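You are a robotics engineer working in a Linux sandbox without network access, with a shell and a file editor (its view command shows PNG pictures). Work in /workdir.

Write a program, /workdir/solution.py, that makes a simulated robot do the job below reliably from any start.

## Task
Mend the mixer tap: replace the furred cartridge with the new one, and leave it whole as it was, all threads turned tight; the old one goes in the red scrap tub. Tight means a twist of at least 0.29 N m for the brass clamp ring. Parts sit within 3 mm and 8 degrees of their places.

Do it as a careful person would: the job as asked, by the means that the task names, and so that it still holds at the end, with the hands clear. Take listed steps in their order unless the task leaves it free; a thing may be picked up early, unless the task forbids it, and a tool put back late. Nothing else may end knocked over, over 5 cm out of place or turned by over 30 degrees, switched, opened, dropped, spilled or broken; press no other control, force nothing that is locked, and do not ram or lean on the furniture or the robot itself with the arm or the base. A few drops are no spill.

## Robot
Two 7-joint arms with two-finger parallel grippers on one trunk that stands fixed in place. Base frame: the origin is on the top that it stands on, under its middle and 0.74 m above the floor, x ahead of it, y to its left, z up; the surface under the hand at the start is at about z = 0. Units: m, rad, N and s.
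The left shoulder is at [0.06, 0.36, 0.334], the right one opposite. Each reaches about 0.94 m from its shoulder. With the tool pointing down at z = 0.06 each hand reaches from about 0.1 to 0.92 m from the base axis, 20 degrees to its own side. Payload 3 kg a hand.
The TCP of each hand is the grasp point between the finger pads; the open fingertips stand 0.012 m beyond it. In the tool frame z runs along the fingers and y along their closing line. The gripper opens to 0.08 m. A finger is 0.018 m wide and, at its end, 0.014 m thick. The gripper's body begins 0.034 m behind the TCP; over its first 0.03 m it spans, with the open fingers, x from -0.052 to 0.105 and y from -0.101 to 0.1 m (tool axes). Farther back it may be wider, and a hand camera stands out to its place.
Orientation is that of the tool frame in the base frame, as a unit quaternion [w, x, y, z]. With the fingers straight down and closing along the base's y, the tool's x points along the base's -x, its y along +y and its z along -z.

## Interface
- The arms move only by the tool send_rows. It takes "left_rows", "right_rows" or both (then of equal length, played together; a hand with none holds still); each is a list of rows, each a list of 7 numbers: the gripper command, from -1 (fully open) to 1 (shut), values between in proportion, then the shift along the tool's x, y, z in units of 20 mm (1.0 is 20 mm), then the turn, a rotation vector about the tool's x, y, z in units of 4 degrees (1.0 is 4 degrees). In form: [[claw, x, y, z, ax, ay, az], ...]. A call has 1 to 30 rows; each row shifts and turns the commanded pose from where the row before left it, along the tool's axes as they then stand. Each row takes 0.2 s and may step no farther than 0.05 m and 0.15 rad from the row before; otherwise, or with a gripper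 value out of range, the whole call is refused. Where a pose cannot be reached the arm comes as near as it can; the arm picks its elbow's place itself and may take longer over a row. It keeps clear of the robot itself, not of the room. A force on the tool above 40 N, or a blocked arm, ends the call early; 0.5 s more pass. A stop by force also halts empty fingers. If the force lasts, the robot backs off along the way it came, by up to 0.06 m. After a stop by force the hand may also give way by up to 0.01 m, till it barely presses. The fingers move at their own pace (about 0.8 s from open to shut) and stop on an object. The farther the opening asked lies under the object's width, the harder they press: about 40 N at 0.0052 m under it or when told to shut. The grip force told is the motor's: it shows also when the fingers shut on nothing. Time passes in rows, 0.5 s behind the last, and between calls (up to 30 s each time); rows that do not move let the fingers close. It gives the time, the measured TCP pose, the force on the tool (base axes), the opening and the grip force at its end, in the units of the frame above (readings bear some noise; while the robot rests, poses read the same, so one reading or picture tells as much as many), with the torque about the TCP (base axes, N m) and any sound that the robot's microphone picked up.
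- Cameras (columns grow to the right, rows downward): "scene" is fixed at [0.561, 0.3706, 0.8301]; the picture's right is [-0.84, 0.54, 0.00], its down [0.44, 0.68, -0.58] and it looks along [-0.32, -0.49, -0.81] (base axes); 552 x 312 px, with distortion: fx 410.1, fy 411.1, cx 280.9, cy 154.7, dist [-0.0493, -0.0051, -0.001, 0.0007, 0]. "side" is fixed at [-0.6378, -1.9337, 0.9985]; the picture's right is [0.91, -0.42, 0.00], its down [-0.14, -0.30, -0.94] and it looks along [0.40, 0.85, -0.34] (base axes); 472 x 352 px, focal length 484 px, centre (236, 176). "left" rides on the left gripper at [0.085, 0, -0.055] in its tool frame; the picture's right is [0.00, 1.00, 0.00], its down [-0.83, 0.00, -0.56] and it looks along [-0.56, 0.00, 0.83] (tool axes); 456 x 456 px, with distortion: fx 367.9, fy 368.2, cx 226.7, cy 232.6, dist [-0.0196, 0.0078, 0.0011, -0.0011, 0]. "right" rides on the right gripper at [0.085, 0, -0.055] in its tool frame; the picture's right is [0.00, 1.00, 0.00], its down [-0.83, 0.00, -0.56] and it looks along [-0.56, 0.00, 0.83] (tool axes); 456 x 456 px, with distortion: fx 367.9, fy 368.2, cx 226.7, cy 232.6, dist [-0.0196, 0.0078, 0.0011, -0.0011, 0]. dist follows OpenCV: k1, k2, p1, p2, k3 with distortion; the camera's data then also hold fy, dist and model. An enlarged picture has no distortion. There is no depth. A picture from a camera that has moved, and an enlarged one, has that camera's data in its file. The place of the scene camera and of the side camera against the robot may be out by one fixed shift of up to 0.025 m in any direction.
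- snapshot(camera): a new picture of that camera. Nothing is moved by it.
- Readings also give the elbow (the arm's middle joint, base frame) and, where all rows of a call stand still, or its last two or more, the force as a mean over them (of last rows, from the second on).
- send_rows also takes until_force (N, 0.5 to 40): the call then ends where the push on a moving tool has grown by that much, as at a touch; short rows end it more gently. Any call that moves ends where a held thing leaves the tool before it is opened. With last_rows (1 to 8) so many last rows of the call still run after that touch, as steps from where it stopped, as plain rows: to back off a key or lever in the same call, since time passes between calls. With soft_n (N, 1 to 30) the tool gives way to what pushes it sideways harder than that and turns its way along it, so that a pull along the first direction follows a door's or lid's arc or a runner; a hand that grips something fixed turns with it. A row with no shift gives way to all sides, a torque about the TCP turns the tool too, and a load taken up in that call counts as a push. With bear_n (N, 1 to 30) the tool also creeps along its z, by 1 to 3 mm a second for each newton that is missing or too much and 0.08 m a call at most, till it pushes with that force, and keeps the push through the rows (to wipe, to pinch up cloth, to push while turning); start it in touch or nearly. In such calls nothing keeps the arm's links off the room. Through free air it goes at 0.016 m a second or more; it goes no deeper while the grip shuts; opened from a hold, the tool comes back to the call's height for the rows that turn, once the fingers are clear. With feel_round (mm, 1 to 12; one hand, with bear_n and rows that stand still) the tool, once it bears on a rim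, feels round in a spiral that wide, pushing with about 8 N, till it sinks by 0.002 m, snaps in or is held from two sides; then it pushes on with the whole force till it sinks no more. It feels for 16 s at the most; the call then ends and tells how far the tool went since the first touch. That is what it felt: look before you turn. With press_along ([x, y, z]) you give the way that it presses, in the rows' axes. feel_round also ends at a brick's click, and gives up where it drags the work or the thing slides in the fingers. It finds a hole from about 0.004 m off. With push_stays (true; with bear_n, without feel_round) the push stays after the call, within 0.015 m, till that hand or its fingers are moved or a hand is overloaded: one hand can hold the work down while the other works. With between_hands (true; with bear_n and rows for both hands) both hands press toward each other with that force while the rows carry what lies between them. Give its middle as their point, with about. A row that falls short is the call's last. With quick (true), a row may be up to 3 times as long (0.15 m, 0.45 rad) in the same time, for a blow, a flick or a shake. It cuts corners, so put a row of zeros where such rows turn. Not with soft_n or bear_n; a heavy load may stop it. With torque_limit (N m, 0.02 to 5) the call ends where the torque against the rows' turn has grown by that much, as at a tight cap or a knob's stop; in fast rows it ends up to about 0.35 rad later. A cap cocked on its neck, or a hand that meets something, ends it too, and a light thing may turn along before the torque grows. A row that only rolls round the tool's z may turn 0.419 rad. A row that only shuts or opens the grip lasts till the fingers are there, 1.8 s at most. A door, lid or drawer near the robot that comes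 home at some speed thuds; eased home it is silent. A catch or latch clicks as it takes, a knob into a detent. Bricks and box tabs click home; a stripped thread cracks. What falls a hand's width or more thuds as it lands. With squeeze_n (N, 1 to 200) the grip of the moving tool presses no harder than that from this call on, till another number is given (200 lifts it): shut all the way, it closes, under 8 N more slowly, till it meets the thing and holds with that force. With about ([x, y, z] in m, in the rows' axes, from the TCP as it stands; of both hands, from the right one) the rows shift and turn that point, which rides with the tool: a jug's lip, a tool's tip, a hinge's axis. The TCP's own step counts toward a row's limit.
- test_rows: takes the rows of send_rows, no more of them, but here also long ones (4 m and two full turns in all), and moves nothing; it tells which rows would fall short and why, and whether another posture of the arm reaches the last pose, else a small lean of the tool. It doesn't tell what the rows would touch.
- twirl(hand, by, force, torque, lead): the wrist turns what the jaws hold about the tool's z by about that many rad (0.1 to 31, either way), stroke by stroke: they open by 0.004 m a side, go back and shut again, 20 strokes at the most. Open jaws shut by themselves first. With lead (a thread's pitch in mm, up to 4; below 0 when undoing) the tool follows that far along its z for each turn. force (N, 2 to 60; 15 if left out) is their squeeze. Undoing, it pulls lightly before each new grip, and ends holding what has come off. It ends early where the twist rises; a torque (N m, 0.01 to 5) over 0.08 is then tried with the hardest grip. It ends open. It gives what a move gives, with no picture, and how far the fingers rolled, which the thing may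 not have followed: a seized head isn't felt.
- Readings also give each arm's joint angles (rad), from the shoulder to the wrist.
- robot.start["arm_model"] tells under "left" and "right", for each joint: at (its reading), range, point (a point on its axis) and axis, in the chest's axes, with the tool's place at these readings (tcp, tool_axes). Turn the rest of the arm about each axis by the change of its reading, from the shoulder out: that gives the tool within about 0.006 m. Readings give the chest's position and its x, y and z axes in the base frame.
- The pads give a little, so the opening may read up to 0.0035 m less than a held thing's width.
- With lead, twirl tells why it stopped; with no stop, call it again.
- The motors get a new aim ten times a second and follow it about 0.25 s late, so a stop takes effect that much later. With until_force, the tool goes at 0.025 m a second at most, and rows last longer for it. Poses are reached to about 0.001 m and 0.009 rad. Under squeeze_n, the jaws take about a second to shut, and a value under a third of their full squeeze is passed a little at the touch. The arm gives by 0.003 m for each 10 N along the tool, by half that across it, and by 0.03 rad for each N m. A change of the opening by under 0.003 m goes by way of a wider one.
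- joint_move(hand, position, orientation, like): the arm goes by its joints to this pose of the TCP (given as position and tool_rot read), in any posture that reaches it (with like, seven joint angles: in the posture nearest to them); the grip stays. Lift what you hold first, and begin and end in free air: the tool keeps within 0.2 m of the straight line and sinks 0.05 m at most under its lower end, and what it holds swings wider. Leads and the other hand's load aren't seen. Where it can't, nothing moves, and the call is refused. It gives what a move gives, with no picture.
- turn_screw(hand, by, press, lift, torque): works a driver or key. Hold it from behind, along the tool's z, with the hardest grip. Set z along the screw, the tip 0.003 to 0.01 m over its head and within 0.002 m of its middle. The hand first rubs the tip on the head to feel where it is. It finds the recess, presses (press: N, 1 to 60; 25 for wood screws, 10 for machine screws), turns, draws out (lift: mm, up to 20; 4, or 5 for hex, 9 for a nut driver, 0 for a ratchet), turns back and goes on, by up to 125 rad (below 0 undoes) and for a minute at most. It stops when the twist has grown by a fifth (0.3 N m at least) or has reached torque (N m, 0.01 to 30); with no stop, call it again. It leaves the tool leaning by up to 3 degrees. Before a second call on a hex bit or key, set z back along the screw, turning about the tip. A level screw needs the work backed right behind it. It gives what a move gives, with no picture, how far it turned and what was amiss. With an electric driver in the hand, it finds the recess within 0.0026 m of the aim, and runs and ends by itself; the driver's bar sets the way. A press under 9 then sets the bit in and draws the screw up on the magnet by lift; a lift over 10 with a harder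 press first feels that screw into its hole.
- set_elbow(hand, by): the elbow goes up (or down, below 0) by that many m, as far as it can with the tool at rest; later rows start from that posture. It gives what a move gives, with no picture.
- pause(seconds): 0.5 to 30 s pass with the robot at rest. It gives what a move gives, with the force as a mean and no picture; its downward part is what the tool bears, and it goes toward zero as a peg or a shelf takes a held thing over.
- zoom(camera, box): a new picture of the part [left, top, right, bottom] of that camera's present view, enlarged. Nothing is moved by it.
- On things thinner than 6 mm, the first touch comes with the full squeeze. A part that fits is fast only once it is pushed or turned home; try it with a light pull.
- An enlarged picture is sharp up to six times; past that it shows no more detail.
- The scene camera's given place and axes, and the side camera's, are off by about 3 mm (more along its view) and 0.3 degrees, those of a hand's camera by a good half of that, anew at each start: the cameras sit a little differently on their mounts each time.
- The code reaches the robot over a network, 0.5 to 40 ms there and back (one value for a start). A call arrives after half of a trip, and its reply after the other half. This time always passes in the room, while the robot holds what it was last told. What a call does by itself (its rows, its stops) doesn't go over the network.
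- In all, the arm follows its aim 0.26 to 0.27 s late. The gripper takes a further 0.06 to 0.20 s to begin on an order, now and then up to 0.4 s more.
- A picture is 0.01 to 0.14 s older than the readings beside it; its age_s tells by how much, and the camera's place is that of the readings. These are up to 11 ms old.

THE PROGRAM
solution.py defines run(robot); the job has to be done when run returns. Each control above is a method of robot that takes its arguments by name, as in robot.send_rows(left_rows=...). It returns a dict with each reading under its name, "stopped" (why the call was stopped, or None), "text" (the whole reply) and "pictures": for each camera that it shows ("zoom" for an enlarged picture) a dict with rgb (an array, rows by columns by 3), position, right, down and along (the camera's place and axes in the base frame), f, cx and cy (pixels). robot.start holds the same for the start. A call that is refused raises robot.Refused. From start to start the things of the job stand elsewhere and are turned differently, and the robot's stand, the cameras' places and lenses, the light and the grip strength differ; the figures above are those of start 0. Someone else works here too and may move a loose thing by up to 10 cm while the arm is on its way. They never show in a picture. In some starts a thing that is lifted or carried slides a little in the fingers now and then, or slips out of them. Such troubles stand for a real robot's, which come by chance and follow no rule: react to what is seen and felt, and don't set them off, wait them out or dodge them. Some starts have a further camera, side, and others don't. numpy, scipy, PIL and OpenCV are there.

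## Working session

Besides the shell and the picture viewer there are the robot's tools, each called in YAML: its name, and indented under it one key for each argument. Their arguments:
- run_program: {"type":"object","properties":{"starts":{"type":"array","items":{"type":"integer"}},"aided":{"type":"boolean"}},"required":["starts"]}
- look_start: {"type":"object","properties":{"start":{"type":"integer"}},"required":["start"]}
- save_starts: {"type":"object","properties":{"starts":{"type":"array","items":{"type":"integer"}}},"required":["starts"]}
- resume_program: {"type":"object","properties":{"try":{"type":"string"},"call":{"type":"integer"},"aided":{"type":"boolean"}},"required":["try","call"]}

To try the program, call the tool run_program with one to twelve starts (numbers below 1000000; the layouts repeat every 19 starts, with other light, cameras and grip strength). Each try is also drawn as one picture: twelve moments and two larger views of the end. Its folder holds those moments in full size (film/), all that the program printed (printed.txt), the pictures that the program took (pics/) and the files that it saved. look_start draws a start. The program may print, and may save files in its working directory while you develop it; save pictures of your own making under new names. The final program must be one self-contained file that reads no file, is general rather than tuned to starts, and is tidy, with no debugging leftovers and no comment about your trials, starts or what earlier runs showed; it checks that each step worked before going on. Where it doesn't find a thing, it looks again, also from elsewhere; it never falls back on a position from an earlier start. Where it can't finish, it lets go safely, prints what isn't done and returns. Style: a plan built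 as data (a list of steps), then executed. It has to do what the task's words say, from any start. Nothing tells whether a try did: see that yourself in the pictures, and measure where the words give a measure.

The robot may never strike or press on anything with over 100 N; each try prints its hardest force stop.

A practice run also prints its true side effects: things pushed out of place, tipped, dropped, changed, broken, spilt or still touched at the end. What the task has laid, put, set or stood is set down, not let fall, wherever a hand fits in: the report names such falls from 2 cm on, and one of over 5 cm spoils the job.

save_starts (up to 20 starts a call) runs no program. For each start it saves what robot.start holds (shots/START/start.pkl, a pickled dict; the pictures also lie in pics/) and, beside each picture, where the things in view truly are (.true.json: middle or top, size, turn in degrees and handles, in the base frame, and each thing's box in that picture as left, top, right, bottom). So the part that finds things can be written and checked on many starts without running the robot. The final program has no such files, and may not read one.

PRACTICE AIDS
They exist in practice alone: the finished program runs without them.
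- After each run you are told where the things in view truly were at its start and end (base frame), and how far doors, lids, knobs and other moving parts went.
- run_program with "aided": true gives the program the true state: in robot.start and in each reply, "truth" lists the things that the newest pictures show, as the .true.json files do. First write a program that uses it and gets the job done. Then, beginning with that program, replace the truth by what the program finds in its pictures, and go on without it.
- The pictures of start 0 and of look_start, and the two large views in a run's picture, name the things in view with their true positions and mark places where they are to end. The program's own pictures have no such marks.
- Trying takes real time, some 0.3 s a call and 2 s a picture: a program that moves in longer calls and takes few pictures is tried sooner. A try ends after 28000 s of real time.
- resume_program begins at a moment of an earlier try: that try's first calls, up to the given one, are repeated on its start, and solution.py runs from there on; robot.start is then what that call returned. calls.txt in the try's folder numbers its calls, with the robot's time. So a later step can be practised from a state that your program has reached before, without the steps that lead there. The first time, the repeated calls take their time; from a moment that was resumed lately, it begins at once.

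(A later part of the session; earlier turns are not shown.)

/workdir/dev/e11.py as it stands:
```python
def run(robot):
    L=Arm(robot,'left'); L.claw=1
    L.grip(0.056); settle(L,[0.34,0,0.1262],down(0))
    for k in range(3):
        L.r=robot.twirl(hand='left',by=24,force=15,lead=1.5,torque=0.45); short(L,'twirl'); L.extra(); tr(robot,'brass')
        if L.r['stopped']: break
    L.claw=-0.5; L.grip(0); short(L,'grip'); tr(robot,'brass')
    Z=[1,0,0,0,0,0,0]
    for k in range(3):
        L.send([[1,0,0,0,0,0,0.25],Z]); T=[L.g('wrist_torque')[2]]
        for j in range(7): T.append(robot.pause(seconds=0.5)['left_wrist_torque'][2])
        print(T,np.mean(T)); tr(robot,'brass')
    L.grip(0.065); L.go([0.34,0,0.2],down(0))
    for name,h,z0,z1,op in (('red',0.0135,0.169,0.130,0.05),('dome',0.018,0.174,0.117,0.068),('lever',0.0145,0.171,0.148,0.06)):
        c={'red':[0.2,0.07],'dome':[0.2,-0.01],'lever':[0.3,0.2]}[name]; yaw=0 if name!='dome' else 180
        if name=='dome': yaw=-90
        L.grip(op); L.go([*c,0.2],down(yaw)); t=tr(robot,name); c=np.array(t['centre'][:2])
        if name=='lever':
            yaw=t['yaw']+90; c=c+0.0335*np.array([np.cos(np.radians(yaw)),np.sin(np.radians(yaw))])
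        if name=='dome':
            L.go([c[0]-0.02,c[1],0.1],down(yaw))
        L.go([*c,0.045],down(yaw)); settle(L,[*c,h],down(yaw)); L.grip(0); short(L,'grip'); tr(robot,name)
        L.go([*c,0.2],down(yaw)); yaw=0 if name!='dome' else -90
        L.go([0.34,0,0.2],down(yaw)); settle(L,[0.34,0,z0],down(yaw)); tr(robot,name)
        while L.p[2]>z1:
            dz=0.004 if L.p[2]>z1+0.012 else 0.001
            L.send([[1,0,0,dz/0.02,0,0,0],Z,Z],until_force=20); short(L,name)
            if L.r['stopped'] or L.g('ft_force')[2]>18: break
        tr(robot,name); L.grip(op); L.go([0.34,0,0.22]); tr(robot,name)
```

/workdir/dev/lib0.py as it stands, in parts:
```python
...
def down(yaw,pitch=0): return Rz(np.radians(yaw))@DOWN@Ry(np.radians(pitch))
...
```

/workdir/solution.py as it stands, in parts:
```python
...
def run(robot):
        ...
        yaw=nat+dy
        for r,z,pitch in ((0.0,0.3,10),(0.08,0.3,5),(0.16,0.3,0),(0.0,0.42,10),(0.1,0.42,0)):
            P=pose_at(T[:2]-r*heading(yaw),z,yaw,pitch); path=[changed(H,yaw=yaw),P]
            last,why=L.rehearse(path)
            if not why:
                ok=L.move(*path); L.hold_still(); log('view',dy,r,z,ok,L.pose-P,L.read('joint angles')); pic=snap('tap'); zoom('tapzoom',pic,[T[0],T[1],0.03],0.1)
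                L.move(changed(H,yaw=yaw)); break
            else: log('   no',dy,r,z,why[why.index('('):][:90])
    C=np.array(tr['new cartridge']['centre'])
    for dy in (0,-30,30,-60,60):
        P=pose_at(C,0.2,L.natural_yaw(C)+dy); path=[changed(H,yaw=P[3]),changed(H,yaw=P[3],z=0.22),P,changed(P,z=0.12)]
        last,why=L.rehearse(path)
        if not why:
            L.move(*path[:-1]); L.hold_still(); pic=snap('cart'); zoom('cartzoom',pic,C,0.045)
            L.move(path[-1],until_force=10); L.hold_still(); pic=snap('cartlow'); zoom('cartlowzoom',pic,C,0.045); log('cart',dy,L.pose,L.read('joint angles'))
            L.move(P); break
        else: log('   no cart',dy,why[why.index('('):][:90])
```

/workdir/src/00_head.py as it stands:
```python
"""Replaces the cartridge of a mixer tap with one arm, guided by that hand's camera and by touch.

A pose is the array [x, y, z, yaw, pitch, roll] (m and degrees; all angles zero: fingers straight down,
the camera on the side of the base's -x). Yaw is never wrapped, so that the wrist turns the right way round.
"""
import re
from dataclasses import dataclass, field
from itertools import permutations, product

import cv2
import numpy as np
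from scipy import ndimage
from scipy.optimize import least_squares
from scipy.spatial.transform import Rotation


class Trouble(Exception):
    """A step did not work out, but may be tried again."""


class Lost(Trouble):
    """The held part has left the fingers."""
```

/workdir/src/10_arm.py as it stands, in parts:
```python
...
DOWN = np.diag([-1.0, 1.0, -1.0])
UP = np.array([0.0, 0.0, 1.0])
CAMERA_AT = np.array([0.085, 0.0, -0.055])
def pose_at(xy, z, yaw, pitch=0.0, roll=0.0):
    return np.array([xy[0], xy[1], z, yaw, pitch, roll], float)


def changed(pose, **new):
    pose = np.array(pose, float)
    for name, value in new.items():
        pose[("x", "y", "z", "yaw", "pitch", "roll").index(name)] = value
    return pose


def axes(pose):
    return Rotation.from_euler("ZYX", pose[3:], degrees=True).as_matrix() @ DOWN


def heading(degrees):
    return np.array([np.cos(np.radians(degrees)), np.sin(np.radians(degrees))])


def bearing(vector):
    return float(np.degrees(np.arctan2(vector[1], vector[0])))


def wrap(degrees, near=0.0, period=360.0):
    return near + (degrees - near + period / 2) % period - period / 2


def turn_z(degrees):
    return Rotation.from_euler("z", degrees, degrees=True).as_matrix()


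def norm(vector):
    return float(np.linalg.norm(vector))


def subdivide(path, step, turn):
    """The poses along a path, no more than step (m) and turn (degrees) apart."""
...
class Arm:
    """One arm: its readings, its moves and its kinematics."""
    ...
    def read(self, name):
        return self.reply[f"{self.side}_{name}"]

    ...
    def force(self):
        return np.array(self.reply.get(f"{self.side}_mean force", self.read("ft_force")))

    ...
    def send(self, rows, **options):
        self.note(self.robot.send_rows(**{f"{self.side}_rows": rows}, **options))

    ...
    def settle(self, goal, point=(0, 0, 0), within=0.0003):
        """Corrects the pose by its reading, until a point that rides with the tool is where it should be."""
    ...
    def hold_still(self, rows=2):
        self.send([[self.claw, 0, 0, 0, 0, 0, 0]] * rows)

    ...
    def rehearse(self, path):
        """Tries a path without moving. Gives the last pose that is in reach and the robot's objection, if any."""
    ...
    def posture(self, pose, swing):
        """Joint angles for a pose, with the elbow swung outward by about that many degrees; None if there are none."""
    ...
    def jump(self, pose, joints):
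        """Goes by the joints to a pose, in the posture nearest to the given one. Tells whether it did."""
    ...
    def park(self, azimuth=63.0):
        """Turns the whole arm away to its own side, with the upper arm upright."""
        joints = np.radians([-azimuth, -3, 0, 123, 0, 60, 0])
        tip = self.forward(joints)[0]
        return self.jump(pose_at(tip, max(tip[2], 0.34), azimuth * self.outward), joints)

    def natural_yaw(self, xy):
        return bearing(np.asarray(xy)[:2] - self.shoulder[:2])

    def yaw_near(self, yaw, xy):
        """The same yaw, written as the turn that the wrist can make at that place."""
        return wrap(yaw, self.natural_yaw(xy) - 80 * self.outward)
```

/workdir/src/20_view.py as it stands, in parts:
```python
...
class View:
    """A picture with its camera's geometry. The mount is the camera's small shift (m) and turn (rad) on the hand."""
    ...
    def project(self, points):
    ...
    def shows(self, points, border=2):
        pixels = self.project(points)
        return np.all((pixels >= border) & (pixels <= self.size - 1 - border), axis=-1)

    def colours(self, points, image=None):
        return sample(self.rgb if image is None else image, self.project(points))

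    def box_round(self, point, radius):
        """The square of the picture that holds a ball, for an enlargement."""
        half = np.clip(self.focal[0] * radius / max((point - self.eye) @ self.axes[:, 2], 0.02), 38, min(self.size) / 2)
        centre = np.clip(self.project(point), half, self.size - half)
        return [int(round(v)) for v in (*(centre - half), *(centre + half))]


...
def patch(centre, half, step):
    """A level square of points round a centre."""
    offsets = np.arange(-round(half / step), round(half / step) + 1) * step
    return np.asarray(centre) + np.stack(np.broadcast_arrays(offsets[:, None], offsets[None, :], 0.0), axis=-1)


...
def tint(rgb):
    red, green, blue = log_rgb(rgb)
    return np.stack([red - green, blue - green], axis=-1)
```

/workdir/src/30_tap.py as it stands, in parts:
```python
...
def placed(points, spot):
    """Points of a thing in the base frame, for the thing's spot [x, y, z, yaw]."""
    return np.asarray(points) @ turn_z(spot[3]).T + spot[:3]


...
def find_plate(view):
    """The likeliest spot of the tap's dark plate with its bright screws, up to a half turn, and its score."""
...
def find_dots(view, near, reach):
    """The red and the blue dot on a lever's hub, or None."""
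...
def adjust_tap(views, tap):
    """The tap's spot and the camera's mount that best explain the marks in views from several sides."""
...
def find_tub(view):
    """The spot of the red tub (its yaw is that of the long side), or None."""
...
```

```bash
cd /workdir && cat > src/40_parts.py <<'E'
# ---------------------------------------------------------------- the parts

@dataclass(eq=False)
class Part:
    """A part of the tap. Its spot is that of its foot; its yaw points along the handle or at the lug."""
    name: str
    radius: float
    height: float
    width: float
    grip: float
    seat: float
    press: float
    keyed: bool = False
    handle: float = 0.0
    place: str = "tap"
    spot: np.ndarray = None

    def outline(self):
        """Points that span the part's underside."""
        rim = [[*(self.radius * heading(angle)), 0.0] for angle in range(0, 360, 30)]
        handle = [[x, y, 0.01] for x in np.arange(0.03, self.handle + 0.005, 0.015) for y in (-0.01, 0.01)]
        return np.array([[0.0, 0.0, 0.0], *rim, *handle])

    def block(self):
        return Block(self.spot[:2], self.spot[:2] + max(self.handle - 0.015, 0) * heading(self.spot[3]),
                     self.radius, self.spot[2] + self.height)


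def make_parts():
    return {
        "lever": Part("lever", 0.021, 0.034, 0.042, 0.0145, 0.139, 14.0, keyed=True, handle=0.09),
        "dome": Part("chrome dome", 0.027, 0.034, 0.054, 0.019, 0.103, 14.0),
        "stop ring": Part("red stop ring", 0.018, 0.009, 0.035, 0.0135, 0.121, 4.0),
        "clamp ring": Part("brass clamp ring", 0.0235, 0.016, 0.047, 0.0165, 0.105, 4.0),
        "old cartridge": Part("furred cartridge", 0.02, 0.073, 0.024, 0.052, 0.081, 6.0),
        "new cartridge": Part("new cartridge", 0.02, 0.073, 0.024, 0.052, 0.081, 6.0, keyed=True, place="table"),
    }


E
cat > src/50_room.py <<'E'
# ---------------------------------------------------------------- the room

@dataclass
class Block:
    """An upright obstacle: all that is within a radius of a line on the table, up to a height."""
    start: np.ndarray
    end: np.ndarray
    radius: float
    top: float

    def distance(self, points):
        return distance_to_line(points[..., :2], self.start, self.end) - self.radius

    def hides(self, points, eye):
        """Which points on the table an eye cannot see for this block."""
        rise = min(self.top / eye[2], 1.0)
        far = points[..., :2] + (eye[:2] - points[..., :2]) * rise
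        return np.any([distance_to_line(on, points[..., :2], far) < self.radius + 0.012
                       for on in np.linspace(self.start, self.end, 4)], axis=0)


def distance_to_line(points, start, end):
    along = end - start
    share = np.clip(np.sum((points - start) * along, axis=-1) / (np.sum(along * along, axis=-1) + 1e-12), 0, 1)
    return np.linalg.norm(points - start - share[..., None] * along, axis=-1)


def hand_points(gap):
    """Points of the tool frame that span the underside of the gripper, its camera and its fingers."""
    body = [[x, y, -0.034] for x in np.linspace(-0.045, 0.045, 7) for y in np.linspace(-0.1, 0.1, 15)]
    camera = [[x, y, -0.034] for x in np.linspace(0.06, 0.105, 4) for y in np.linspace(-0.03, 0.03, 5)]
    fingers = [[x, side * (gap / 2 + y), z] for x in (-0.009, 0.009) for side in (-1, 1)
               for y, z in ((0.0, 0.012), (0.014, 0.012), (0.026, -0.015))]
    return np.array(body + camera + fingers)


class Room:
    """What stands on the table, as far as it has been seen."""
    CELL = 0.005

    def __init__(self, parts, shoulders):
        self.parts = parts
        self.tap = self.tub = None
        self.cells = patch((0.25, 0.0, 0.0), 0.7, self.CELL)
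        self.bare = np.zeros(self.cells.shape[:2], bool)
        self.strange = np.zeros(self.cells.shape[:2])
        self.table_tint = None
        self.robot = [Block(at[:2] - (0.05, 0), at[:2], 0.12, 0.6) for at in shoulders]
        self.robot.append(Block(np.array([-0.12, 0.0]), np.array([0.01, 0.0]), 0.065, 0.3))

    def is_table(self, rgb):
        return np.linalg.norm(tint(rgb) - self.table_tint, axis=-1) < 0.06

    def learn_table(self, views):
        ahead = patch((0.22, 0.0, 0.0), 0.14, 0.01)
        self.table_tint = np.median(np.concatenate([tint(v.colours(ahead))[v.shows(ahead)] for v in views]), axis=0)

    def chart(self, views):
        """Notes where the table is bare. All else that is not known counts as a slope that rises from its edge."""
        covered = np.zeros_like(self.bare)
        for view in views:
            pixels = view.project(self.cells) / view.size
            seen = view.shows(self.cells) & ((pixels[..., 1] < 0.69) | (abs(pixels[..., 0] - 0.5) < 0.27))
            table = self.is_table(view.colours(self.cells, cv2.GaussianBlur(view.rgb, (0, 0), 1.2)))
            hidden = np.any([block.hides(self.cells, view.eye) for block in self.blocks() + self.robot], axis=0)
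            self.bare |= ndimage.binary_opening(seen & table & ~hidden, iterations=2)
            covered |= seen & ~table & ~hidden
        strange = ndimage.binary_opening(ndimage.binary_closing(covered, iterations=3) & ~self.bare)
        depth = ndimage.distance_transform_edt(strange) * self.CELL
        self.strange = np.where(strange, np.minimum(0.06 + 1.5 * depth, 0.27), 0.0)

    def index(self, points):
        index = np.round((points[..., :2] - self.cells[0, 0, :2]) / self.CELL).astype(int)
        return tuple(np.moveaxis(np.clip(index, 0, len(self.cells) - 1), -1, 0))

    def blocks(self, ignoring=()):
        """The known obstacles, but for the parts (or the words "tap" and "tub") that are to be ignored."""
        found = [part.block() for part in self.parts
                 if part.spot is not None and part.place != "hand" and part not in ignoring
                 and not (part.place == "tap" and "tap" in ignoring)]
        if self.tap is not None and "tap" not in ignoring:
            axis, spout, side = self.tap[:2], heading(self.tap[3]), heading(self.tap[3] + 90)
            found += [Block(axis + along * spout - 0.06 * side, axis + along * spout + 0.06 * side, 0.024, 0.018)
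                      for along in (-0.038, 0.0, 0.038)]
            found += [Block(axis, axis, 0.029, 0.12), Block(axis, axis + 0.094 * spout, 0.015, 0.1)]
        if self.tub is not None and "tub" not in ignoring:
            along, side = heading(self.tub[3]), heading(self.tub[3] + 90)
            found += [Block(self.tub[:2] + y * side - 0.047 * along, self.tub[:2] + y * side + 0.047 * along, 0.023, TUB[2])
                      for y in (-0.031, 0.0, 0.031)]
        return found

    def clearance(self, points, ignoring=()):
        """How far the points keep from what is known, and how deep they reach into what is not."""
        gaps = [np.maximum(block.distance(points), points[..., 2] - block.top).min() for block in self.blocks(ignoring)]
        return min(gaps, default=1.0), max(0.0, (self.strange[self.index(points)] - points[..., 2]).max())

    def is_free(self, part, spot):
        """Whether a part can lie there, on bare table and with room for the fingers."""
        points = placed(part.outline() * (1, 1, 0), spot)
        ring = spot[:2] + np.array([(part.radius + 0.02) * heading(angle) for angle in range(0, 360, 30)])
        return (self.bare[self.index(points)].all() and self.bare[self.index(ring)].all()
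                and self.clearance(points, [part])[0] > 0.04)


E
cat > src/60_hand.py <<'E'
# ---------------------------------------------------------------- moving and looking

OVER_TAP = 0.2
HUBS = ((0.24, -0.1), (0.27, 0.02), (0.33, -0.15))
ELBOW_SWING = 35.0


class Hand:
    """The working hand: it finds its way through the room, looks about and holds a part."""

    def __init__(self, robot, arm, room):
        self.robot, self.arm, self.room = robot, arm, room
        self.mount = np.zeros(6)
        self.held = None
        self.foot = np.zeros(3)
        self.twist = 0.0
        self.opening = 0.08

    def points(self, poses):
        """Points that span the hand and its load, at each of these poses."""
        own = hand_points(self.opening)
        if self.held:
            own = np.r_[own, self.foot + self.held.outline() @ (DOWN @ turn_z(self.twist)).T]
        return np.array([pose[:3] + own @ axes(pose).T for pose in poses])

    def pose_for(self, spot, yaw):
        """The pose at which the held part stands on a spot."""
        pose = pose_at(spot, spot[2], yaw)
        pose[:3] -= axes(pose) @ self.foot
        return pose

    def yaws(self, xy):
        """The yaws to try at a place, the easiest first."""
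        natural = self.arm.natural_yaw(xy)
        return [natural + self.arm.outward * turn for turn in sorted(range(-150, 121, 10), key=lambda t: abs(t + 2))]

    def routes(self, goal):
        """Ways to a pose that clear the known obstacles: up, across (straight or by a hub) and down."""
        here = self.arm.aim
        for hub in (None, *HUBS):
            for z in sorted({max(here[2], goal[2], least) for least in (0.15, OVER_TAP, 0.26, 0.34)}):
                across = [changed(here, z=z), changed(goal, z=z)]
                if hub:
                    across[1:1] = [pose_at(hub, z, yaw) for yaw in (here[3], goal[3])]
                known, strange = self.room.clearance(self.points(subdivide(across, 0.015, 8)))
                if known > 0.011 and (strange == 0 or z >= 0.26):
                    yield across + [goal]
                    break

    def find_way(self, choices, ignoring=()):
        """The first choice (a list of poses) that is clear and in reach, and the route to it; None if there is none.

        Choices that come near something unknown, or tightly past something known, are tried last.
        """
        doubtful = []

        def ranked():
            for choice in choices:
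                known, strange = self.room.clearance(self.points(subdivide(choice, 0.02, 8)), ignoring)
                if known > 0.01 and strange == 0:
                    yield choice
                elif known > 0.002:
                    doubtful.append((strange + 5 * max(0.01 - known, 0), choice))
            yield from (choice for _, choice in sorted(doubtful, key=lambda entry: entry[0]))

        for choice in islice(ranked(), 40):
            play = [changed(choice[-1], yaw=choice[-1][3] + turn) for turn in (5, -5)]
            for route in self.routes(choice[0]):
                objection = self.arm.rehearse(route + choice[1:] + play)[1]
                if not objection:
                    return choice, route
        return None

    def go(self, choices, ignoring=(), purpose="there"):
        """Goes to the first pose of the first choice that can be carried out, and gives that choice."""
        choices = list(choices)
        self.mend_posture()
        way = self.find_way(choices, ignoring)
        if way is None and self.go_to_hub():
            way = self.find_way(choices, ignoring)
        if way is None:
            raise Trouble(f"no way {purpose}")
        self.move(*way[1])
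        return way[0]

    def go_to_hub(self):
        for hub in HUBS:
            way = self.find_way([[pose_at(hub, 0.32, self.arm.natural_yaw(hub))]])
            if way:
                self.move(*way[1])
                self.mend_posture(tolerance=0.0)
                return True
        return False

    def mend_posture(self, tolerance=0.5):
        """Brings the elbow back to its place if it has wandered off."""
        if self.arm.aim[2] >= OVER_TAP + 0.06:
            joints = self.arm.posture(self.arm.aim, ELBOW_SWING)
            if joints is not None and abs(joints - self.arm.read("joint angles")).max() > tolerance:
                self.arm.jump(self.arm.aim, joints)

    def move(self, *path, **options):
        arrived = self.arm.move(*path, **options)
        self.check_hold()
        if not arrived:
            raise Trouble(f"the arm was stopped ({self.arm.stopped or 'out of reach'})")

    def feel_down(self, z, force=3.0, step=0.001):
        """Goes straight down, till z or a touch. Tells whether it touched."""
        arrived = self.arm.move(changed(self.arm.aim, z=z), step=step, until_force=force)
        self.check_hold()
        return not arrived

    def rise(self, z):
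        if self.arm.aim[2] < z:
            self.move(changed(self.arm.aim, z=min(z, self.arm.aim[2] + 0.012)), step=0.004)
            self.move(changed(self.arm.aim, z=z), step=0.015)

    def open(self, gap):
        self.held, self.opening = None, min(gap, 0.08)
        self.arm.fingers(self.opening)

    def shut_on(self, part):
        """Shuts the fingers, and tells whether they stand as wide as the part."""
        self.arm.fingers(0.0)
        return -0.0036 < self.arm.gap - part.width < 0.0012

    def take_hold(self, part):
        pose = self.arm.pose
        self.held, self.opening, part.place = part, part.width, "hand"
        self.foot = axes(pose).T @ (part.spot[:3] - pose[:3]) * (1, 0, 1)
        self.twist = wrap(part.spot[3] - pose[3])

    def check_hold(self):
        if self.held and self.arm.gap < self.held.width - 0.005:
            part, self.held = self.held, None
            part.place, part.spot = "table", np.r_[self.arm.pose[:2], 0.0, 0.0]
            raise Lost(f"the {part.name} has left the fingers")

    def snapshot(self):
        return View(self.robot.snapshot(camera=self.arm.side)["pictures"][self.arm.side], self.mount)

    def zoom(self, view, point, radius):
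        reply = self.robot.zoom(camera=self.arm.side, box=view.box_round(point, radius))
        return View(reply["pictures"]["zoom"], self.mount)

    def look_down_on(self, xy, height, turn=0.0):
        """A picture of a place on the table, from about that height."""
        def poses():
            for back, yaw in product((0.05, 0.15), self.yaws(xy)[:9:2]):
                pose = pose_at(np.asarray(xy)[:2] - back * heading(yaw + turn), height, yaw + turn, 24 - 100 * back)
                yield [np.r_[pose[:3] - axes(pose) @ CAMERA_AT, pose[3:]]]

        self.go(poses(), purpose="to a viewpoint")
        self.arm.hold_still()
        return self.snapshot()


E
sed -i 's/^from itertools import .*/from itertools import islice, permutations, product/' src/00_head.py
sed -i 's/^CAMERA_AT = .*/CAMERA_AT = np.array([0.085, 0.0, -0.056])/' src/10_arm.py
cat > src/70_job.py <<'E'
# ---------------------------------------------------------------- the job

VIEWPOINTS = (((0.33, 0.12, 0.58), -45, 28), ((0.21, -0.08, 0.58), -80, 26), ((0.38, -0.22, 0.58), -60, 26),
              ((0.5, 0.05, 0.58), -35, 26), ((0.42, 0.36, 0.58), 0, 26))
PITCH = 0.0015
THREAD_RISE = 0.005
TIGHT = 0.45


class Job:
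    """The steps of the repair. Each goes by what is known of its part, so that it can be begun again."""

    def __init__(self, robot):
        self.parts = make_parts()
        self.arm, self.other = Arm(robot, "left"), Arm(robot, "right")
        self.room = Room(list(self.parts.values()), [self.arm.shoulder, self.other.shoulder])
        self.hand = Hand(robot, self.arm, self.room)
        self.views = []
        self.window = None

    # ------------------------------------------------------------ getting to know the room

    def make_room(self):
        if not self.other.park():
            raise Trouble("the other arm did not get out of the way")

    def view_from(self, eye, yaw, pitch):
        pose = pose_at(eye, eye[2], yaw, pitch)
        pose[:3] -= axes(pose) @ CAMERA_AT
        joints = self.arm.posture(pose, ELBOW_SWING)
        self.hand.rise(0.32)
        if joints is None or not self.arm.jump(pose, joints):
            self.hand.go([[pose]], purpose="to a viewpoint")
        self.arm.hold_still()
        return self.hand.snapshot()

    def survey(self):
        """Finds the tap, the tub and the new cartridge roughly, from as many viewpoints as it takes."""
        room, cartridge = self.room, self.parts["new cartridge"]
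        self.views, best = [], 7.0
        for count, viewpoint in enumerate(VIEWPOINTS, 1):
            view = self.view_from(*viewpoint)
            self.views.append(view)
            room.learn_table(self.views)
            score, plate = find_plate(view)
            if score > best and (tap := self.read_direction(view, plate)) is not None:
                best, room.tap = score, tap
            if (tub := find_tub(view)) is not None:
                room.tub = tub
            if (spot := self.search(view, cartridge)) is not None:
                cartridge.spot = spot
            if count >= 2 and not any(found is None for found in (room.tap, room.tub, cartridge.spot)):
                self.note_tap(room.tap)
                room.chart(self.views)
                return
        raise Trouble("the tap, the tub or the new cartridge is nowhere to be seen")

    def read_direction(self, view, plate):
        """The tap's spot from its plate and the dots on its lever; None if there are no dots over that plate."""
        hub = np.r_[plate[:2], DOTS[0, 2]]
        dots = find_dots(self.hand.zoom(view, hub, 0.06), hub, 0.018) if view.shows(hub, 12) else None
        return None if dots is None else np.r_[plate[:2], 0.0, wrap(plate[3], bearing(dots[1] - dots[0]) - 90, 180)]

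    def note_tap(self, tap):
        self.room.tap = tap
        for part in self.parts.values():
            if part.place == "tap":
                part.spot = self.seat_of(part)

    def seat_of(self, part):
        return self.room.tap + (0, 0, part.seat, 0)

    def measure_tap(self):
        """Looks at the tap from several sides, which also tells how the camera sits on the hand."""
        tap, views = self.room.tap, []
        for turn in (50, 0, -50, -100):
            yaw = self.arm.natural_yaw(tap) + turn * self.arm.outward
            way = self.hand.find_way([pose_at(tap[:2] - back * heading(yaw + play), z, yaw + play, pitch)]
                                     for play in (0, -0.3 * turn)
                                     for back, z, pitch in ((0.0, 0.27, 10), (0.06, 0.3, 8)))
            if way:
                self.hand.move(*way[1])
                self.arm.hold_still(3)
                views.append(self.hand.zoom(self.hand.snapshot(), tap[:3] + 0.03 * UP, 0.1))
        tap, self.hand.mount = adjust_tap(views, tap)
        self.note_tap(tap)

    # ------------------------------------------------------------ taking hold

    def grip_yaws(self, part, xy, direction):
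        """The yaws at which the fingers can take a part that points in a direction."""
        yaws = self.hand.yaws(xy)
        if part.handle:
            yaws = [yaw for yaw in yaws if abs(wrap(yaw - direction, 0, 180)) <= 35]
            yaws.sort(key=lambda yaw: abs(yaw - self.arm.natural_yaw(xy)) + 2 * abs(wrap(yaw - direction, 0, 180)))
        return yaws

    def tap_yaws(self, part):
        yaws = self.grip_yaws(part, self.room.tap, self.room.tap[3])
        return yaws if self.window is None else [yaw for yaw in yaws if self.window[0] <= yaw <= self.window[1]]

    def lower_round(self, part):
        """Brings the open fingers down round a part, from right above it."""
        goal = pose_at(part.spot, part.spot[2] + part.grip, self.arm.aim[3])
        self.arm.settle(changed(goal, z=part.spot[2] + part.height + 0.018), within=0.0006)
        if self.hand.feel_down(goal[2], force=4, step=0.005):
            raise Trouble(f"the fingers met something on their way round the {part.name}")
        self.arm.settle(goal)

    def grip_on_tap(self, part):
        self.hand.open(part.width + 0.02)
        z = part.spot[2] + part.grip
        self.hand.go(([pose_at(part.spot, OVER_TAP, yaw), pose_at(part.spot, z, yaw)] for yaw in self.tap_yaws(part)),
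                     ["tap"], "to the tap")
        self.lower_round(part)
        if not self.hand.shut_on(part):
            raise Trouble(f"the fingers did not find the {part.name} on the tap")

    def pull_off(self, part):
        self.grip_on_tap(part)
        self.lift_off(part)

    def lift_off(self, part):
        self.hand.take_hold(part)
        if not self.arm.move(changed(self.arm.aim, z=self.arm.aim[2] + 0.02), step=0.002, until_force=25):
            self.hand.check_hold()
            self.hand.feel_down(part.spot[2] + part.grip)
            part.place, self.hand.held = "tap", None
            raise Trouble(f"the {part.name} does not come off")
        self.hand.rise(OVER_TAP)

    def pick_up(self, part, wanted=None):
        """Takes a part from the table; if it can, so that its yaw is one of the wanted ones from the hand's."""
        self.hand.open(part.width + 0.024)
        self.find(part)
        for _ in range(4):
            yaws = self.grip_yaws(part, part.spot, part.spot[3])
            if wanted:
                yaws = [self.arm.yaw_near(part.spot[3] - twist, part.spot) for twist in wanted] + yaws
            self.hand.go(([pose_at(part.spot, z, yaw) for z in (part.height + 0.07, part.grip)] for yaw in yaws),
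                         [part], f"to the {part.name}")
            before = part.spot
            self.look_closely(part)
            if norm(part.spot[:2] - before[:2]) < 0.008 and (not part.keyed or abs(wrap(part.spot[3] - before[3])) < 8):
                break
        self.lower_round(part)
        if not self.hand.shut_on(part):
            raise Trouble(f"the fingers did not find the {part.name} on the table")
        self.hand.take_hold(part)
        self.look_in_hand(part, "gripped")
        self.hand.rise(part.grip + 0.05)

    # ------------------------------------------------------------ setting down

    def stand_on(self, spot):
        """Lowers the held part from above a spot till it stands, and lets go of it."""
        part, goal = self.hand.held, self.hand.pose_for(spot, self.arm.aim[3])
        self.look_in_hand(part, "over table")
        self.hand.move(changed(goal, z=goal[2] + 0.025), step=0.015)
        if not self.hand.feel_down(goal[2] + 0.004, step=0.003) and not self.hand.feel_down(goal[2] - 0.006):
            raise Trouble(f"nothing bears the {part.name}")
        pose = self.arm.pose
        part.spot = np.r_[(pose[:3] + axes(pose) @ self.hand.foot)[:2], spot[2], pose[3] + self.hand.twist]
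        part.place = "table"
        self.hand.open(part.width + 0.02)
        self.hand.rise(spot[2] + part.height + 0.05)

    def free_spots(self, part, yaws=None):
        """Poses over and on free places of the table for the held part, the handiest first."""
        places = patch((0.3, 0.0, 0.0), 0.36, 0.02).reshape(-1, 3)
        places = places[self.room.bare[self.room.index(places)]]
        reach = np.linalg.norm(places[:, :2] - self.arm.shoulder[:2], axis=1)
        awkward = np.maximum(0.4 - reach, 0) + np.maximum(reach - 0.62, 0) + np.maximum(0.2 - places[:, 0], 0)
        crowded = sum(np.maximum(0.12 + 0.4 * block.top - block.distance(places), 0) for block in [
            other.block() for other in self.room.parts if other.place == "table" and other.height > 0.05])
        cost = np.linalg.norm(places[:, :2] - self.room.tap[:2], axis=1) + 3 * awkward + 3 * crowded
        for place in places[np.argsort(cost)]:
            for yaw in (yaws(place) if yaws else self.hand.yaws(place)[:9:4]):
                if self.room.is_free(part, np.r_[place, yaw + self.hand.twist]):
                    pose = self.hand.pose_for(place, yaw)
                    if self.room.clearance(self.hand.points([pose]))[0] > 0.012:
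                        yield [changed(pose, z=pose[2] + 0.06), pose]
                        break

    def set_down(self, part):
        pose = self.hand.go(islice(self.free_spots(part), 60), purpose="to a free place")[-1]
        self.stand_on(np.r_[(pose[:3] + axes(pose) @ self.hand.foot)[:2], 0.0, 0.0])

    # ------------------------------------------------------------ the steps

    def take_off(self, part):
        if part.place == "tap":
            self.pull_off(part)
        if part.place == "hand":
            self.set_down(part)

    def scrap(self, part):
        if part.place == "tap":
            self.pull_off(part)
        if part.place == "table":
            self.pick_up(part)
        floor = np.r_[self.room.tub[:2], 0.004]
        self.hand.go(([changed(pose, z=pose[2] + 0.06), pose]
                      for pose in (self.hand.pose_for(floor, yaw) for yaw in self.hand.yaws(floor))), ["tub"], "to the tub")
        self.stand_on(floor)
        part.place = "tub"

    def find_window(self):
        """The yaws between which the hand can turn where it stands."""
        here = self.arm.aim
        ends = [self.arm.rehearse([changed(here, yaw=here[3] + turn)])[0][3] for turn in (-145, 145)]
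        self.window = (ends[0] + 8, ends[1] - 8)

    def stroke_ends(self):
        middle = np.clip(self.arm.natural_yaw(self.room.tap), self.window[0] + 75, self.window[1] - 75)
        return max(self.window[0], middle - 75), min(self.window[1], middle + 75)

    def regrip(self, part, yaw):
        """Lets go of the ring on the tap and takes it again at another yaw."""
        self.hand.open(part.width + 0.012)
        goal = pose_at(part.spot, part.spot[2] + part.grip, yaw)
        self.hand.move(changed(self.arm.aim, yaw=yaw), turn=20)
        self.arm.settle(goal, within=0.0004)
        if not self.hand.shut_on(part):
            raise Trouble(f"the fingers did not find the {part.name} on the tap")

    def unscrew(self, part):
        if part.place == "tap":
            self.grip_on_tap(part)
            self.find_window()
            low, high = self.stroke_ends()
            turned = 0.0
            while not (turned > 600 and self.comes_free()):
                if turned > 2200:
                    raise Trouble(f"the {part.name} does not come off its thread")
                self.regrip(part, low)
                self.hand.move(changed(self.arm.aim, yaw=high), turn=12)
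                turned += high - low
                part.spot[2] = min(part.spot[2] + PITCH * (high - low) / 360, part.seat + THREAD_RISE)
            self.lift_off(part)
        if part.place == "hand":
            self.set_down(part)

    def comes_free(self):
        """Whether the gripped part follows a light pull."""
        start = self.arm.aim
        self.arm.move(changed(start, z=start[2] + 0.003), step=0.001, until_force=6)
        self.arm.hold_still()
        free = self.arm.force[2] > -2.5
        self.arm.move(start, step=0.002)
        return free

    def fit(self, part):
        seat = self.seat_of(part) + (0, 0, THREAD_RISE * (part is self.parts["clamp ring"]), 0)
        twists = [seat[3] - yaw for yaw in self.tap_yaws(part)] if part.keyed else None
        if part.place == "table":
            self.pick_up(part, twists)
        yaws = self.tap_yaws(part)
        if part.keyed:
            yaws = [wrap(seat[3] - self.hand.twist, np.mean(self.window))]
            if not self.window[0] - 3 <= yaws[0] <= self.window[1] + 3:
                self.turn_round(part, twists)
                raise Trouble(f"the {part.name} had to be taken in another way")
        self.hand.go(([changed(pose, z=OVER_TAP), pose] for pose in (self.hand.pose_for(seat, yaw) for yaw in yaws)),
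                     ["tap"], "to the tap")
        self.look_in_hand(part, "over tap")
        goal = self.hand.pose_for(seat, self.arm.aim[3])
        self.arm.settle(changed(goal, z=OVER_TAP - 0.012), self.hand.foot)
        self.push_home(part, goal)
        part.place, part.spot = "tap", seat
        self.hand.open(part.width + 0.014)
        if part is not self.parts["clamp ring"]:
            self.hand.rise(OVER_TAP)

    def turn_round(self, part, twists):
        def yaws(place):
            best = self.arm.natural_yaw(place) + twists[0] - self.hand.twist
            natural = self.arm.natural_yaw(place)
            return [natural + wrap(best - natural) * share for share in (0.5, 0.7)]

        pose = self.hand.go(islice(self.free_spots(part, yaws), 60), purpose="to a free place")[-1]
        self.stand_on(np.r_[(pose[:3] + axes(pose) @ self.hand.foot)[:2], 0.0, 0.0])

    def push_home(self, part, goal):
        for _ in range(3):
            self.hand.feel_down(goal[2] - 0.004, step=0.0015)
            self.arm.move(changed(self.arm.aim, z=self.arm.aim[2] - 1e-5), bear_n=part.press, soft_n=1.5)
            self.arm.send([[1, 0, 0, 0, 0, 0, 0]] * 8, bear_n=part.press, soft_n=1.5)
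            self.arm.aim = self.arm.pose
            if self.arm.pose[2] < goal[2] + 0.002:
                return
            self.arm.send([[1, 0, 0, 0, 0, 0, 0]] * 2, bear_n=part.press, feel_round=3)
            self.arm.aim = self.arm.pose
        raise Trouble(f"the {part.name} does not go home")

    def tighten(self, part):
        low, high = self.stroke_ends()
        turned = 0.0
        while True:
            self.regrip(part, high)
            arrived = self.arm.move(changed(self.arm.aim, yaw=low), turn=10, torque_limit=0.2)
            turned += high - self.arm.aim[3]
            part.spot[2] = max(part.spot[2] - PITCH * (high - self.arm.aim[3]) / 360, part.seat)
            if not arrived and self.twist_tight(part):
                break
            if turned > 2200:
                raise Trouble(f"the {part.name} does not take on its thread")
        part.spot = self.seat_of(part)
        self.hand.open(part.width + 0.014)
        self.hand.rise(OVER_TAP)

    def twist_tight(self, part):
        self.regrip(part, np.mean(self.stroke_ends()))
        for _ in range(14):
            self.arm.move(changed(self.arm.aim, yaw=self.arm.aim[3] - 2))
            if self.torque() > TIGHT:
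                return True
        return False

    def torque(self):
        readings = []
        for _ in range(6):
            self.arm.hold_still(1)
            readings.append(self.arm.read("wrist_torque")[2])
        return np.mean(readings)

    def clear_hands(self):
        self.hand.open(0.08)
        self.hand.rise(0.3)


E
cat > src/90_plan.py <<'E'
# ---------------------------------------------------------------- the plan

PLAN = [
    ("move the other arm out of the way", Job.make_room, None),
    ("find the tap, the tub and the new cartridge", Job.survey, None),
    ("measure the tap", Job.measure_tap, None),
    ("take off the lever", Job.take_off, "lever"),
    ("take off the chrome dome", Job.take_off, "dome"),
    ("take off the red stop ring", Job.take_off, "stop ring"),
    ("unscrew the brass clamp ring", Job.unscrew, "clamp ring"),
    ("put the furred cartridge in the scrap tub", Job.scrap, "old cartridge"),
    ("fit the new cartridge", Job.fit, "new cartridge"),
    ("set the brass clamp ring on its thread", Job.fit, "clamp ring"),
    ("tighten the brass clamp ring", Job.tighten, "clamp ring"),
    ("fit the red stop ring", Job.fit, "stop ring"),
    ("fit the chrome dome", Job.fit, "dome"),
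    ("fit the lever", Job.fit, "lever"),
    ("take the hand away", Job.clear_hands, None),
]
ATTEMPTS = 5


def carry_out(job, action, part):
    """Does one step, trying again after trouble. Tells whether it worked."""
    for _ in range(ATTEMPTS):
        try:
            action(job, job.parts[part]) if part else action(job)
            return True
        except (Trouble, job.hand.robot.Refused) as trouble:
            print(f"  {trouble}")
            job.recover()
    return False


def run(robot):
    job = Job(robot)
    for number, (name, action, part) in enumerate(PLAN):
        print(name)
        if not carry_out(job, action, part):
            print("Not done: " + "; ".join(step[0] for step in PLAN[number:]))
            return
    print("The tap is mended.")
E
cat > dev/trace.py <<'E'


# ======== development tracing
import builtins, pickle, time, traceback
np.set_printoptions(precision=4, suppress=True, linewidth=200)
_log=open('log.txt','w'); _T={}; _pics=[]; _tag=['']; _n=[0]; _t=[0.0]
def log(*a): builtins.print(f'[{_n[0]} {_t[0]:.0f}s]',*a,file=_log,flush=True)
_NAMES={'lever':'mixer lever'}
def print(*a):
    log('##',*a)
    if a[0].startswith((' ','Not','The')): builtins.print(*a)
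def true_spot(part):
    t=_T.get(_NAMES.get(part.name,part.name))
    if t is None: return None
    yaw=t['yaw']-90; c=np.array(t['centre'][:2])
    if part.handle: c=c-0.0335*heading(yaw)
    return np.r_[c,t['foot_top_z'][0],yaw]
class _Robot:
    def __init__(s,r): s.r=r; s.start=r.start; s.Refused=r.Refused
    def __getattr__(s,name):
        def call(**k):
            try: rep=getattr(s.r,name)(**k)
            except s.r.Refused as e: log('REFUSED',name,str(e)[:200]); raise
            _n[0]+=1; _t[0]=rep.get('time',_t[0])
            for t in rep.get('truth') or []: _T[t['name']]=t
            if name in('snapshot','zoom'):
                j=_job[0]; pic=dict(list(rep['pictures'].values())[0]); pic['rgb']=cv2.imencode('.png',np.asarray(pic['rgb'],np.uint8))[1]
                with open('pics.pkl','ab') as f: pickle.dump(dict(n=_n[0],tag=_tag[0],kind=name,pic=pic,pose=j.arm.pose,gap=j.arm.gap,mount=j.hand.mount,truth=rep.get('truth'),held=j.hand.held and j.hand.held.name,foot=j.hand.foot,twist=j.hand.twist,tap=j.room.tap,tint=j.room.table_tint,spots={p.name:(p.place,p.spot) for p in j.parts.values()}),f)
            elif name=='test_rows':
                if 'fall short' in rep['text']: log('   test:',rep['text'][rep['text'].index('fall short'):][:130])
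            elif 'left_position' in rep:
                o={a:b for a,b in k.items() if not a.endswith('rows') and a not in('position','orientation','like','hand')}
                rows=k.get('left_rows',[]); w,x,y,z=rep['left_tool_rot']
                e=(Rotation.from_quat([x,y,z,w])*Rotation.from_matrix(DOWN)).as_euler('ZYX',degrees=True)
                log('    ',name[:4],len(rows),o or '',np.array(rep['left_position']),e.round(1),'F',rep.get('left_mean force',rep['left_ft_force']),'T',rep['left_wrist_torque'][2],'gap',rep['left_finger_gap'],('STOP '+rep['stopped'][:160]) if rep['stopped'] else '',('HEARD '+str(rep['heard'])) if rep.get('heard') else '', ('q'+str(np.round(rep['left_joint angles'],1))) if len(rows)>4 and not o or name=='joint_move' else '', rep['text'][:400].replace('\n',' ') if 'feel_round' in k else '')
            return rep
        return call
_job=[None]; _init=Job.__init__
def _new(s,robot): _job[0]=s; _init(s,robot)
Job.__init__=_new
_run=run
def run(robot):
    try: _run(_Robot(robot))
    except Exception: log(traceback.format_exc()); raise
E
cat > dev/aid.py <<'E'
def _search(s,view,part):
    t=true_spot(part); return t if t is not None and view.shows(t[:3],15) else None
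def _find(s,part):
    _tag[0]='find '+part.name; v=s.hand.look_down_on(part.spot,0.36); t=true_spot(part); log('find',part.name,t,part.spot,_T.get(_NAMES.get(part.name,part.name)))
    if norm(t[:2]-part.spot[:2])>0.002 or part.name=='new cartridge': part.spot=np.r_[t[:2],0,t[3]]
def _close(s,part):
    _tag[0]='close '+part.name; s.arm.hold_still(); v=s.hand.snapshot(); s.hand.zoom(v,part.spot[:3]+UP*part.height/2,0.045); t=true_spot(part); log('close',part.name,t,part.spot,_T.get(_NAMES.get(part.name,part.name)))
    if norm(t[:2]-part.spot[:2])>0.0012 or (part.keyed and abs(wrap(t[3]-part.spot[3]))>1.5): part.spot=np.r_[t[:2],0,t[3]]
def _inhand(s,part,when):
    _tag[0]='hand '+when; s.arm.hold_still(); s.hand.snapshot(); t=true_spot(part); p=s.arm.pose; T=_T.get(_NAMES.get(part.name,part.name))
    if t is not None: log('in hand',when,part.name,'foot',axes(p).T@(t[:3]-p[:3]),'believed',s.hand.foot,'twist',round(wrap(t[3]-p[3]),1),round(s.hand.twist,1),'tilt',T['tilt'])
def _recover(s):
    if s.hand.held is None: s.hand.open(s.hand.opening+0.004 if s.arm.claw<1 else s.arm.gap+0.012)
    s.arm.move(changed(s.arm.aim,z=max(s.arm.aim[2],OVER_TAP)),step=0.008)
Job.search=_search; Job.find=_find; Job.look_closely=_close; Job.look_in_hand=_inhand; Job.recover=_recover
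E
cat > mk.sh <<'E'
#!/bin/bash
cd /workdir; cat src/*.py > solution.py; for f in "$@"; do cat dev/$f.py >> solution.py; done; python3 -m py_compile solution.py && wc -l solution.py
E
chmod +x mk.sh; ./mk.sh trace aid
```

```text
1192 solution.py
```

run_program:
  starts: [0,4]
  aided: true

```text
start 0: the program ran to its end; ended at 561 s after 398 calls; force stops 0; side effects: none; picture: runs/015_start0/film.png
truly, at the start (base frame, m): new cartridge middle [0.245, -0.167, 0.036], turned 152.0 degrees; chrome dome middle [0.34, 0.0, 0.12], turned -90.0 degrees; mixer lever middle [0.306, 0.0, 0.155], turned -90.0 degrees; red scrap tub top [0.055, -0.16, 0.004], turned 96.0 degrees; leaflet middle [0.524, -0.058, 0.133], turned -90.0 degrees
truly, at the end (base frame, m): new cartridge middle [0.339, 0.0, 0.117], turned -88.0 degrees; brass clamp ring middle [0.34, 0.0, 0.117], turned 98.0 degrees; chrome dome middle [0.461, 0.28, 0.017], turned -49.0 degrees; mixer lever middle [0.35, 0.176, 0.017], turned -120.0 degrees; leaflet middle [0.524, -0.058, 0.133], turned -90.0 degrees; red scrap tub middle [0.055, -0.16, 0.02], turned -84.0 degrees
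  the brass clamp ring does not come off
  the brass clamp ring does not go home
  the fingers did not find the brass clamp ring on the tap
  the fingers did not find the brass clamp ring on the tap
  the fingers did not find the brass clamp ring on the tap
  the fingers did not find the brass clamp ring on the tap
  the fingers did not find the brass clamp ring on the tap
Not done: tighten the brass clamp ring; fit the red stop ring; fit the chrome dome; fit the lever; take the hand away

start 4: the program ran to its end; ended at 267 s after 268 calls; force stops 0; side effects: none; picture: runs/015_start4/film.png
truly, at the start (base frame, m): new cartridge middle [0.123, -0.122, 0.036], turned 133.0 degrees; chrome dome middle [0.01, -0.2, 0.12], turned 90.0 degrees; mixer lever middle [0.044, -0.2, 0.155], turned 90.0 degrees; red scrap tub top [0.295, -0.04, 0.004], turned -84.0 degrees; red scrap tub middle [0.295, -0.04, 0.02], turned 96.0 degrees
truly, at the end (base frame, m): new cartridge middle [0.123, -0.122, 0.036], turned 133.0 degrees; red stop ring middle [0.18, 0.041, 0.005], turned 142.0 degrees; brass clamp ring middle [0.01, -0.2, 0.113], turned 90.0 degrees; chrome dome middle [0.303, 0.099, 0.017], turned 138.0 degrees; mixer lever middle [0.288, -0.239, 0.017], turned 54.0 degrees; furred cartridge middle [0.011, -0.2, 0.117], turned 90.0 degrees; red scrap tub top [0.295, -0.04, 0.004], turned -84.0 degrees; leaflet middle [-0.238, -0.164, 0.133], turned 90.0 degrees; red scrap tub middle [0.295, -0.04, 0.02], turned 96.0 degrees
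  the fingers did not find the brass clamp ring on the tap
  the fingers did not find the brass clamp ring on the tap
  the fingers did not find the brass clamp ring on the tap
  the fingers did not find the brass clamp ring on the tap
  the fingers did not find the brass clamp ring on the tap
Not done: unscrew the brass clamp ring; put the furred cartridge in the scrap tub; fit the new cartridge; set the brass clamp ring on its thread; tighten the brass clamp ring; fit the red stop ring; fit the chrome dome; fit the lever; take the hand away
```

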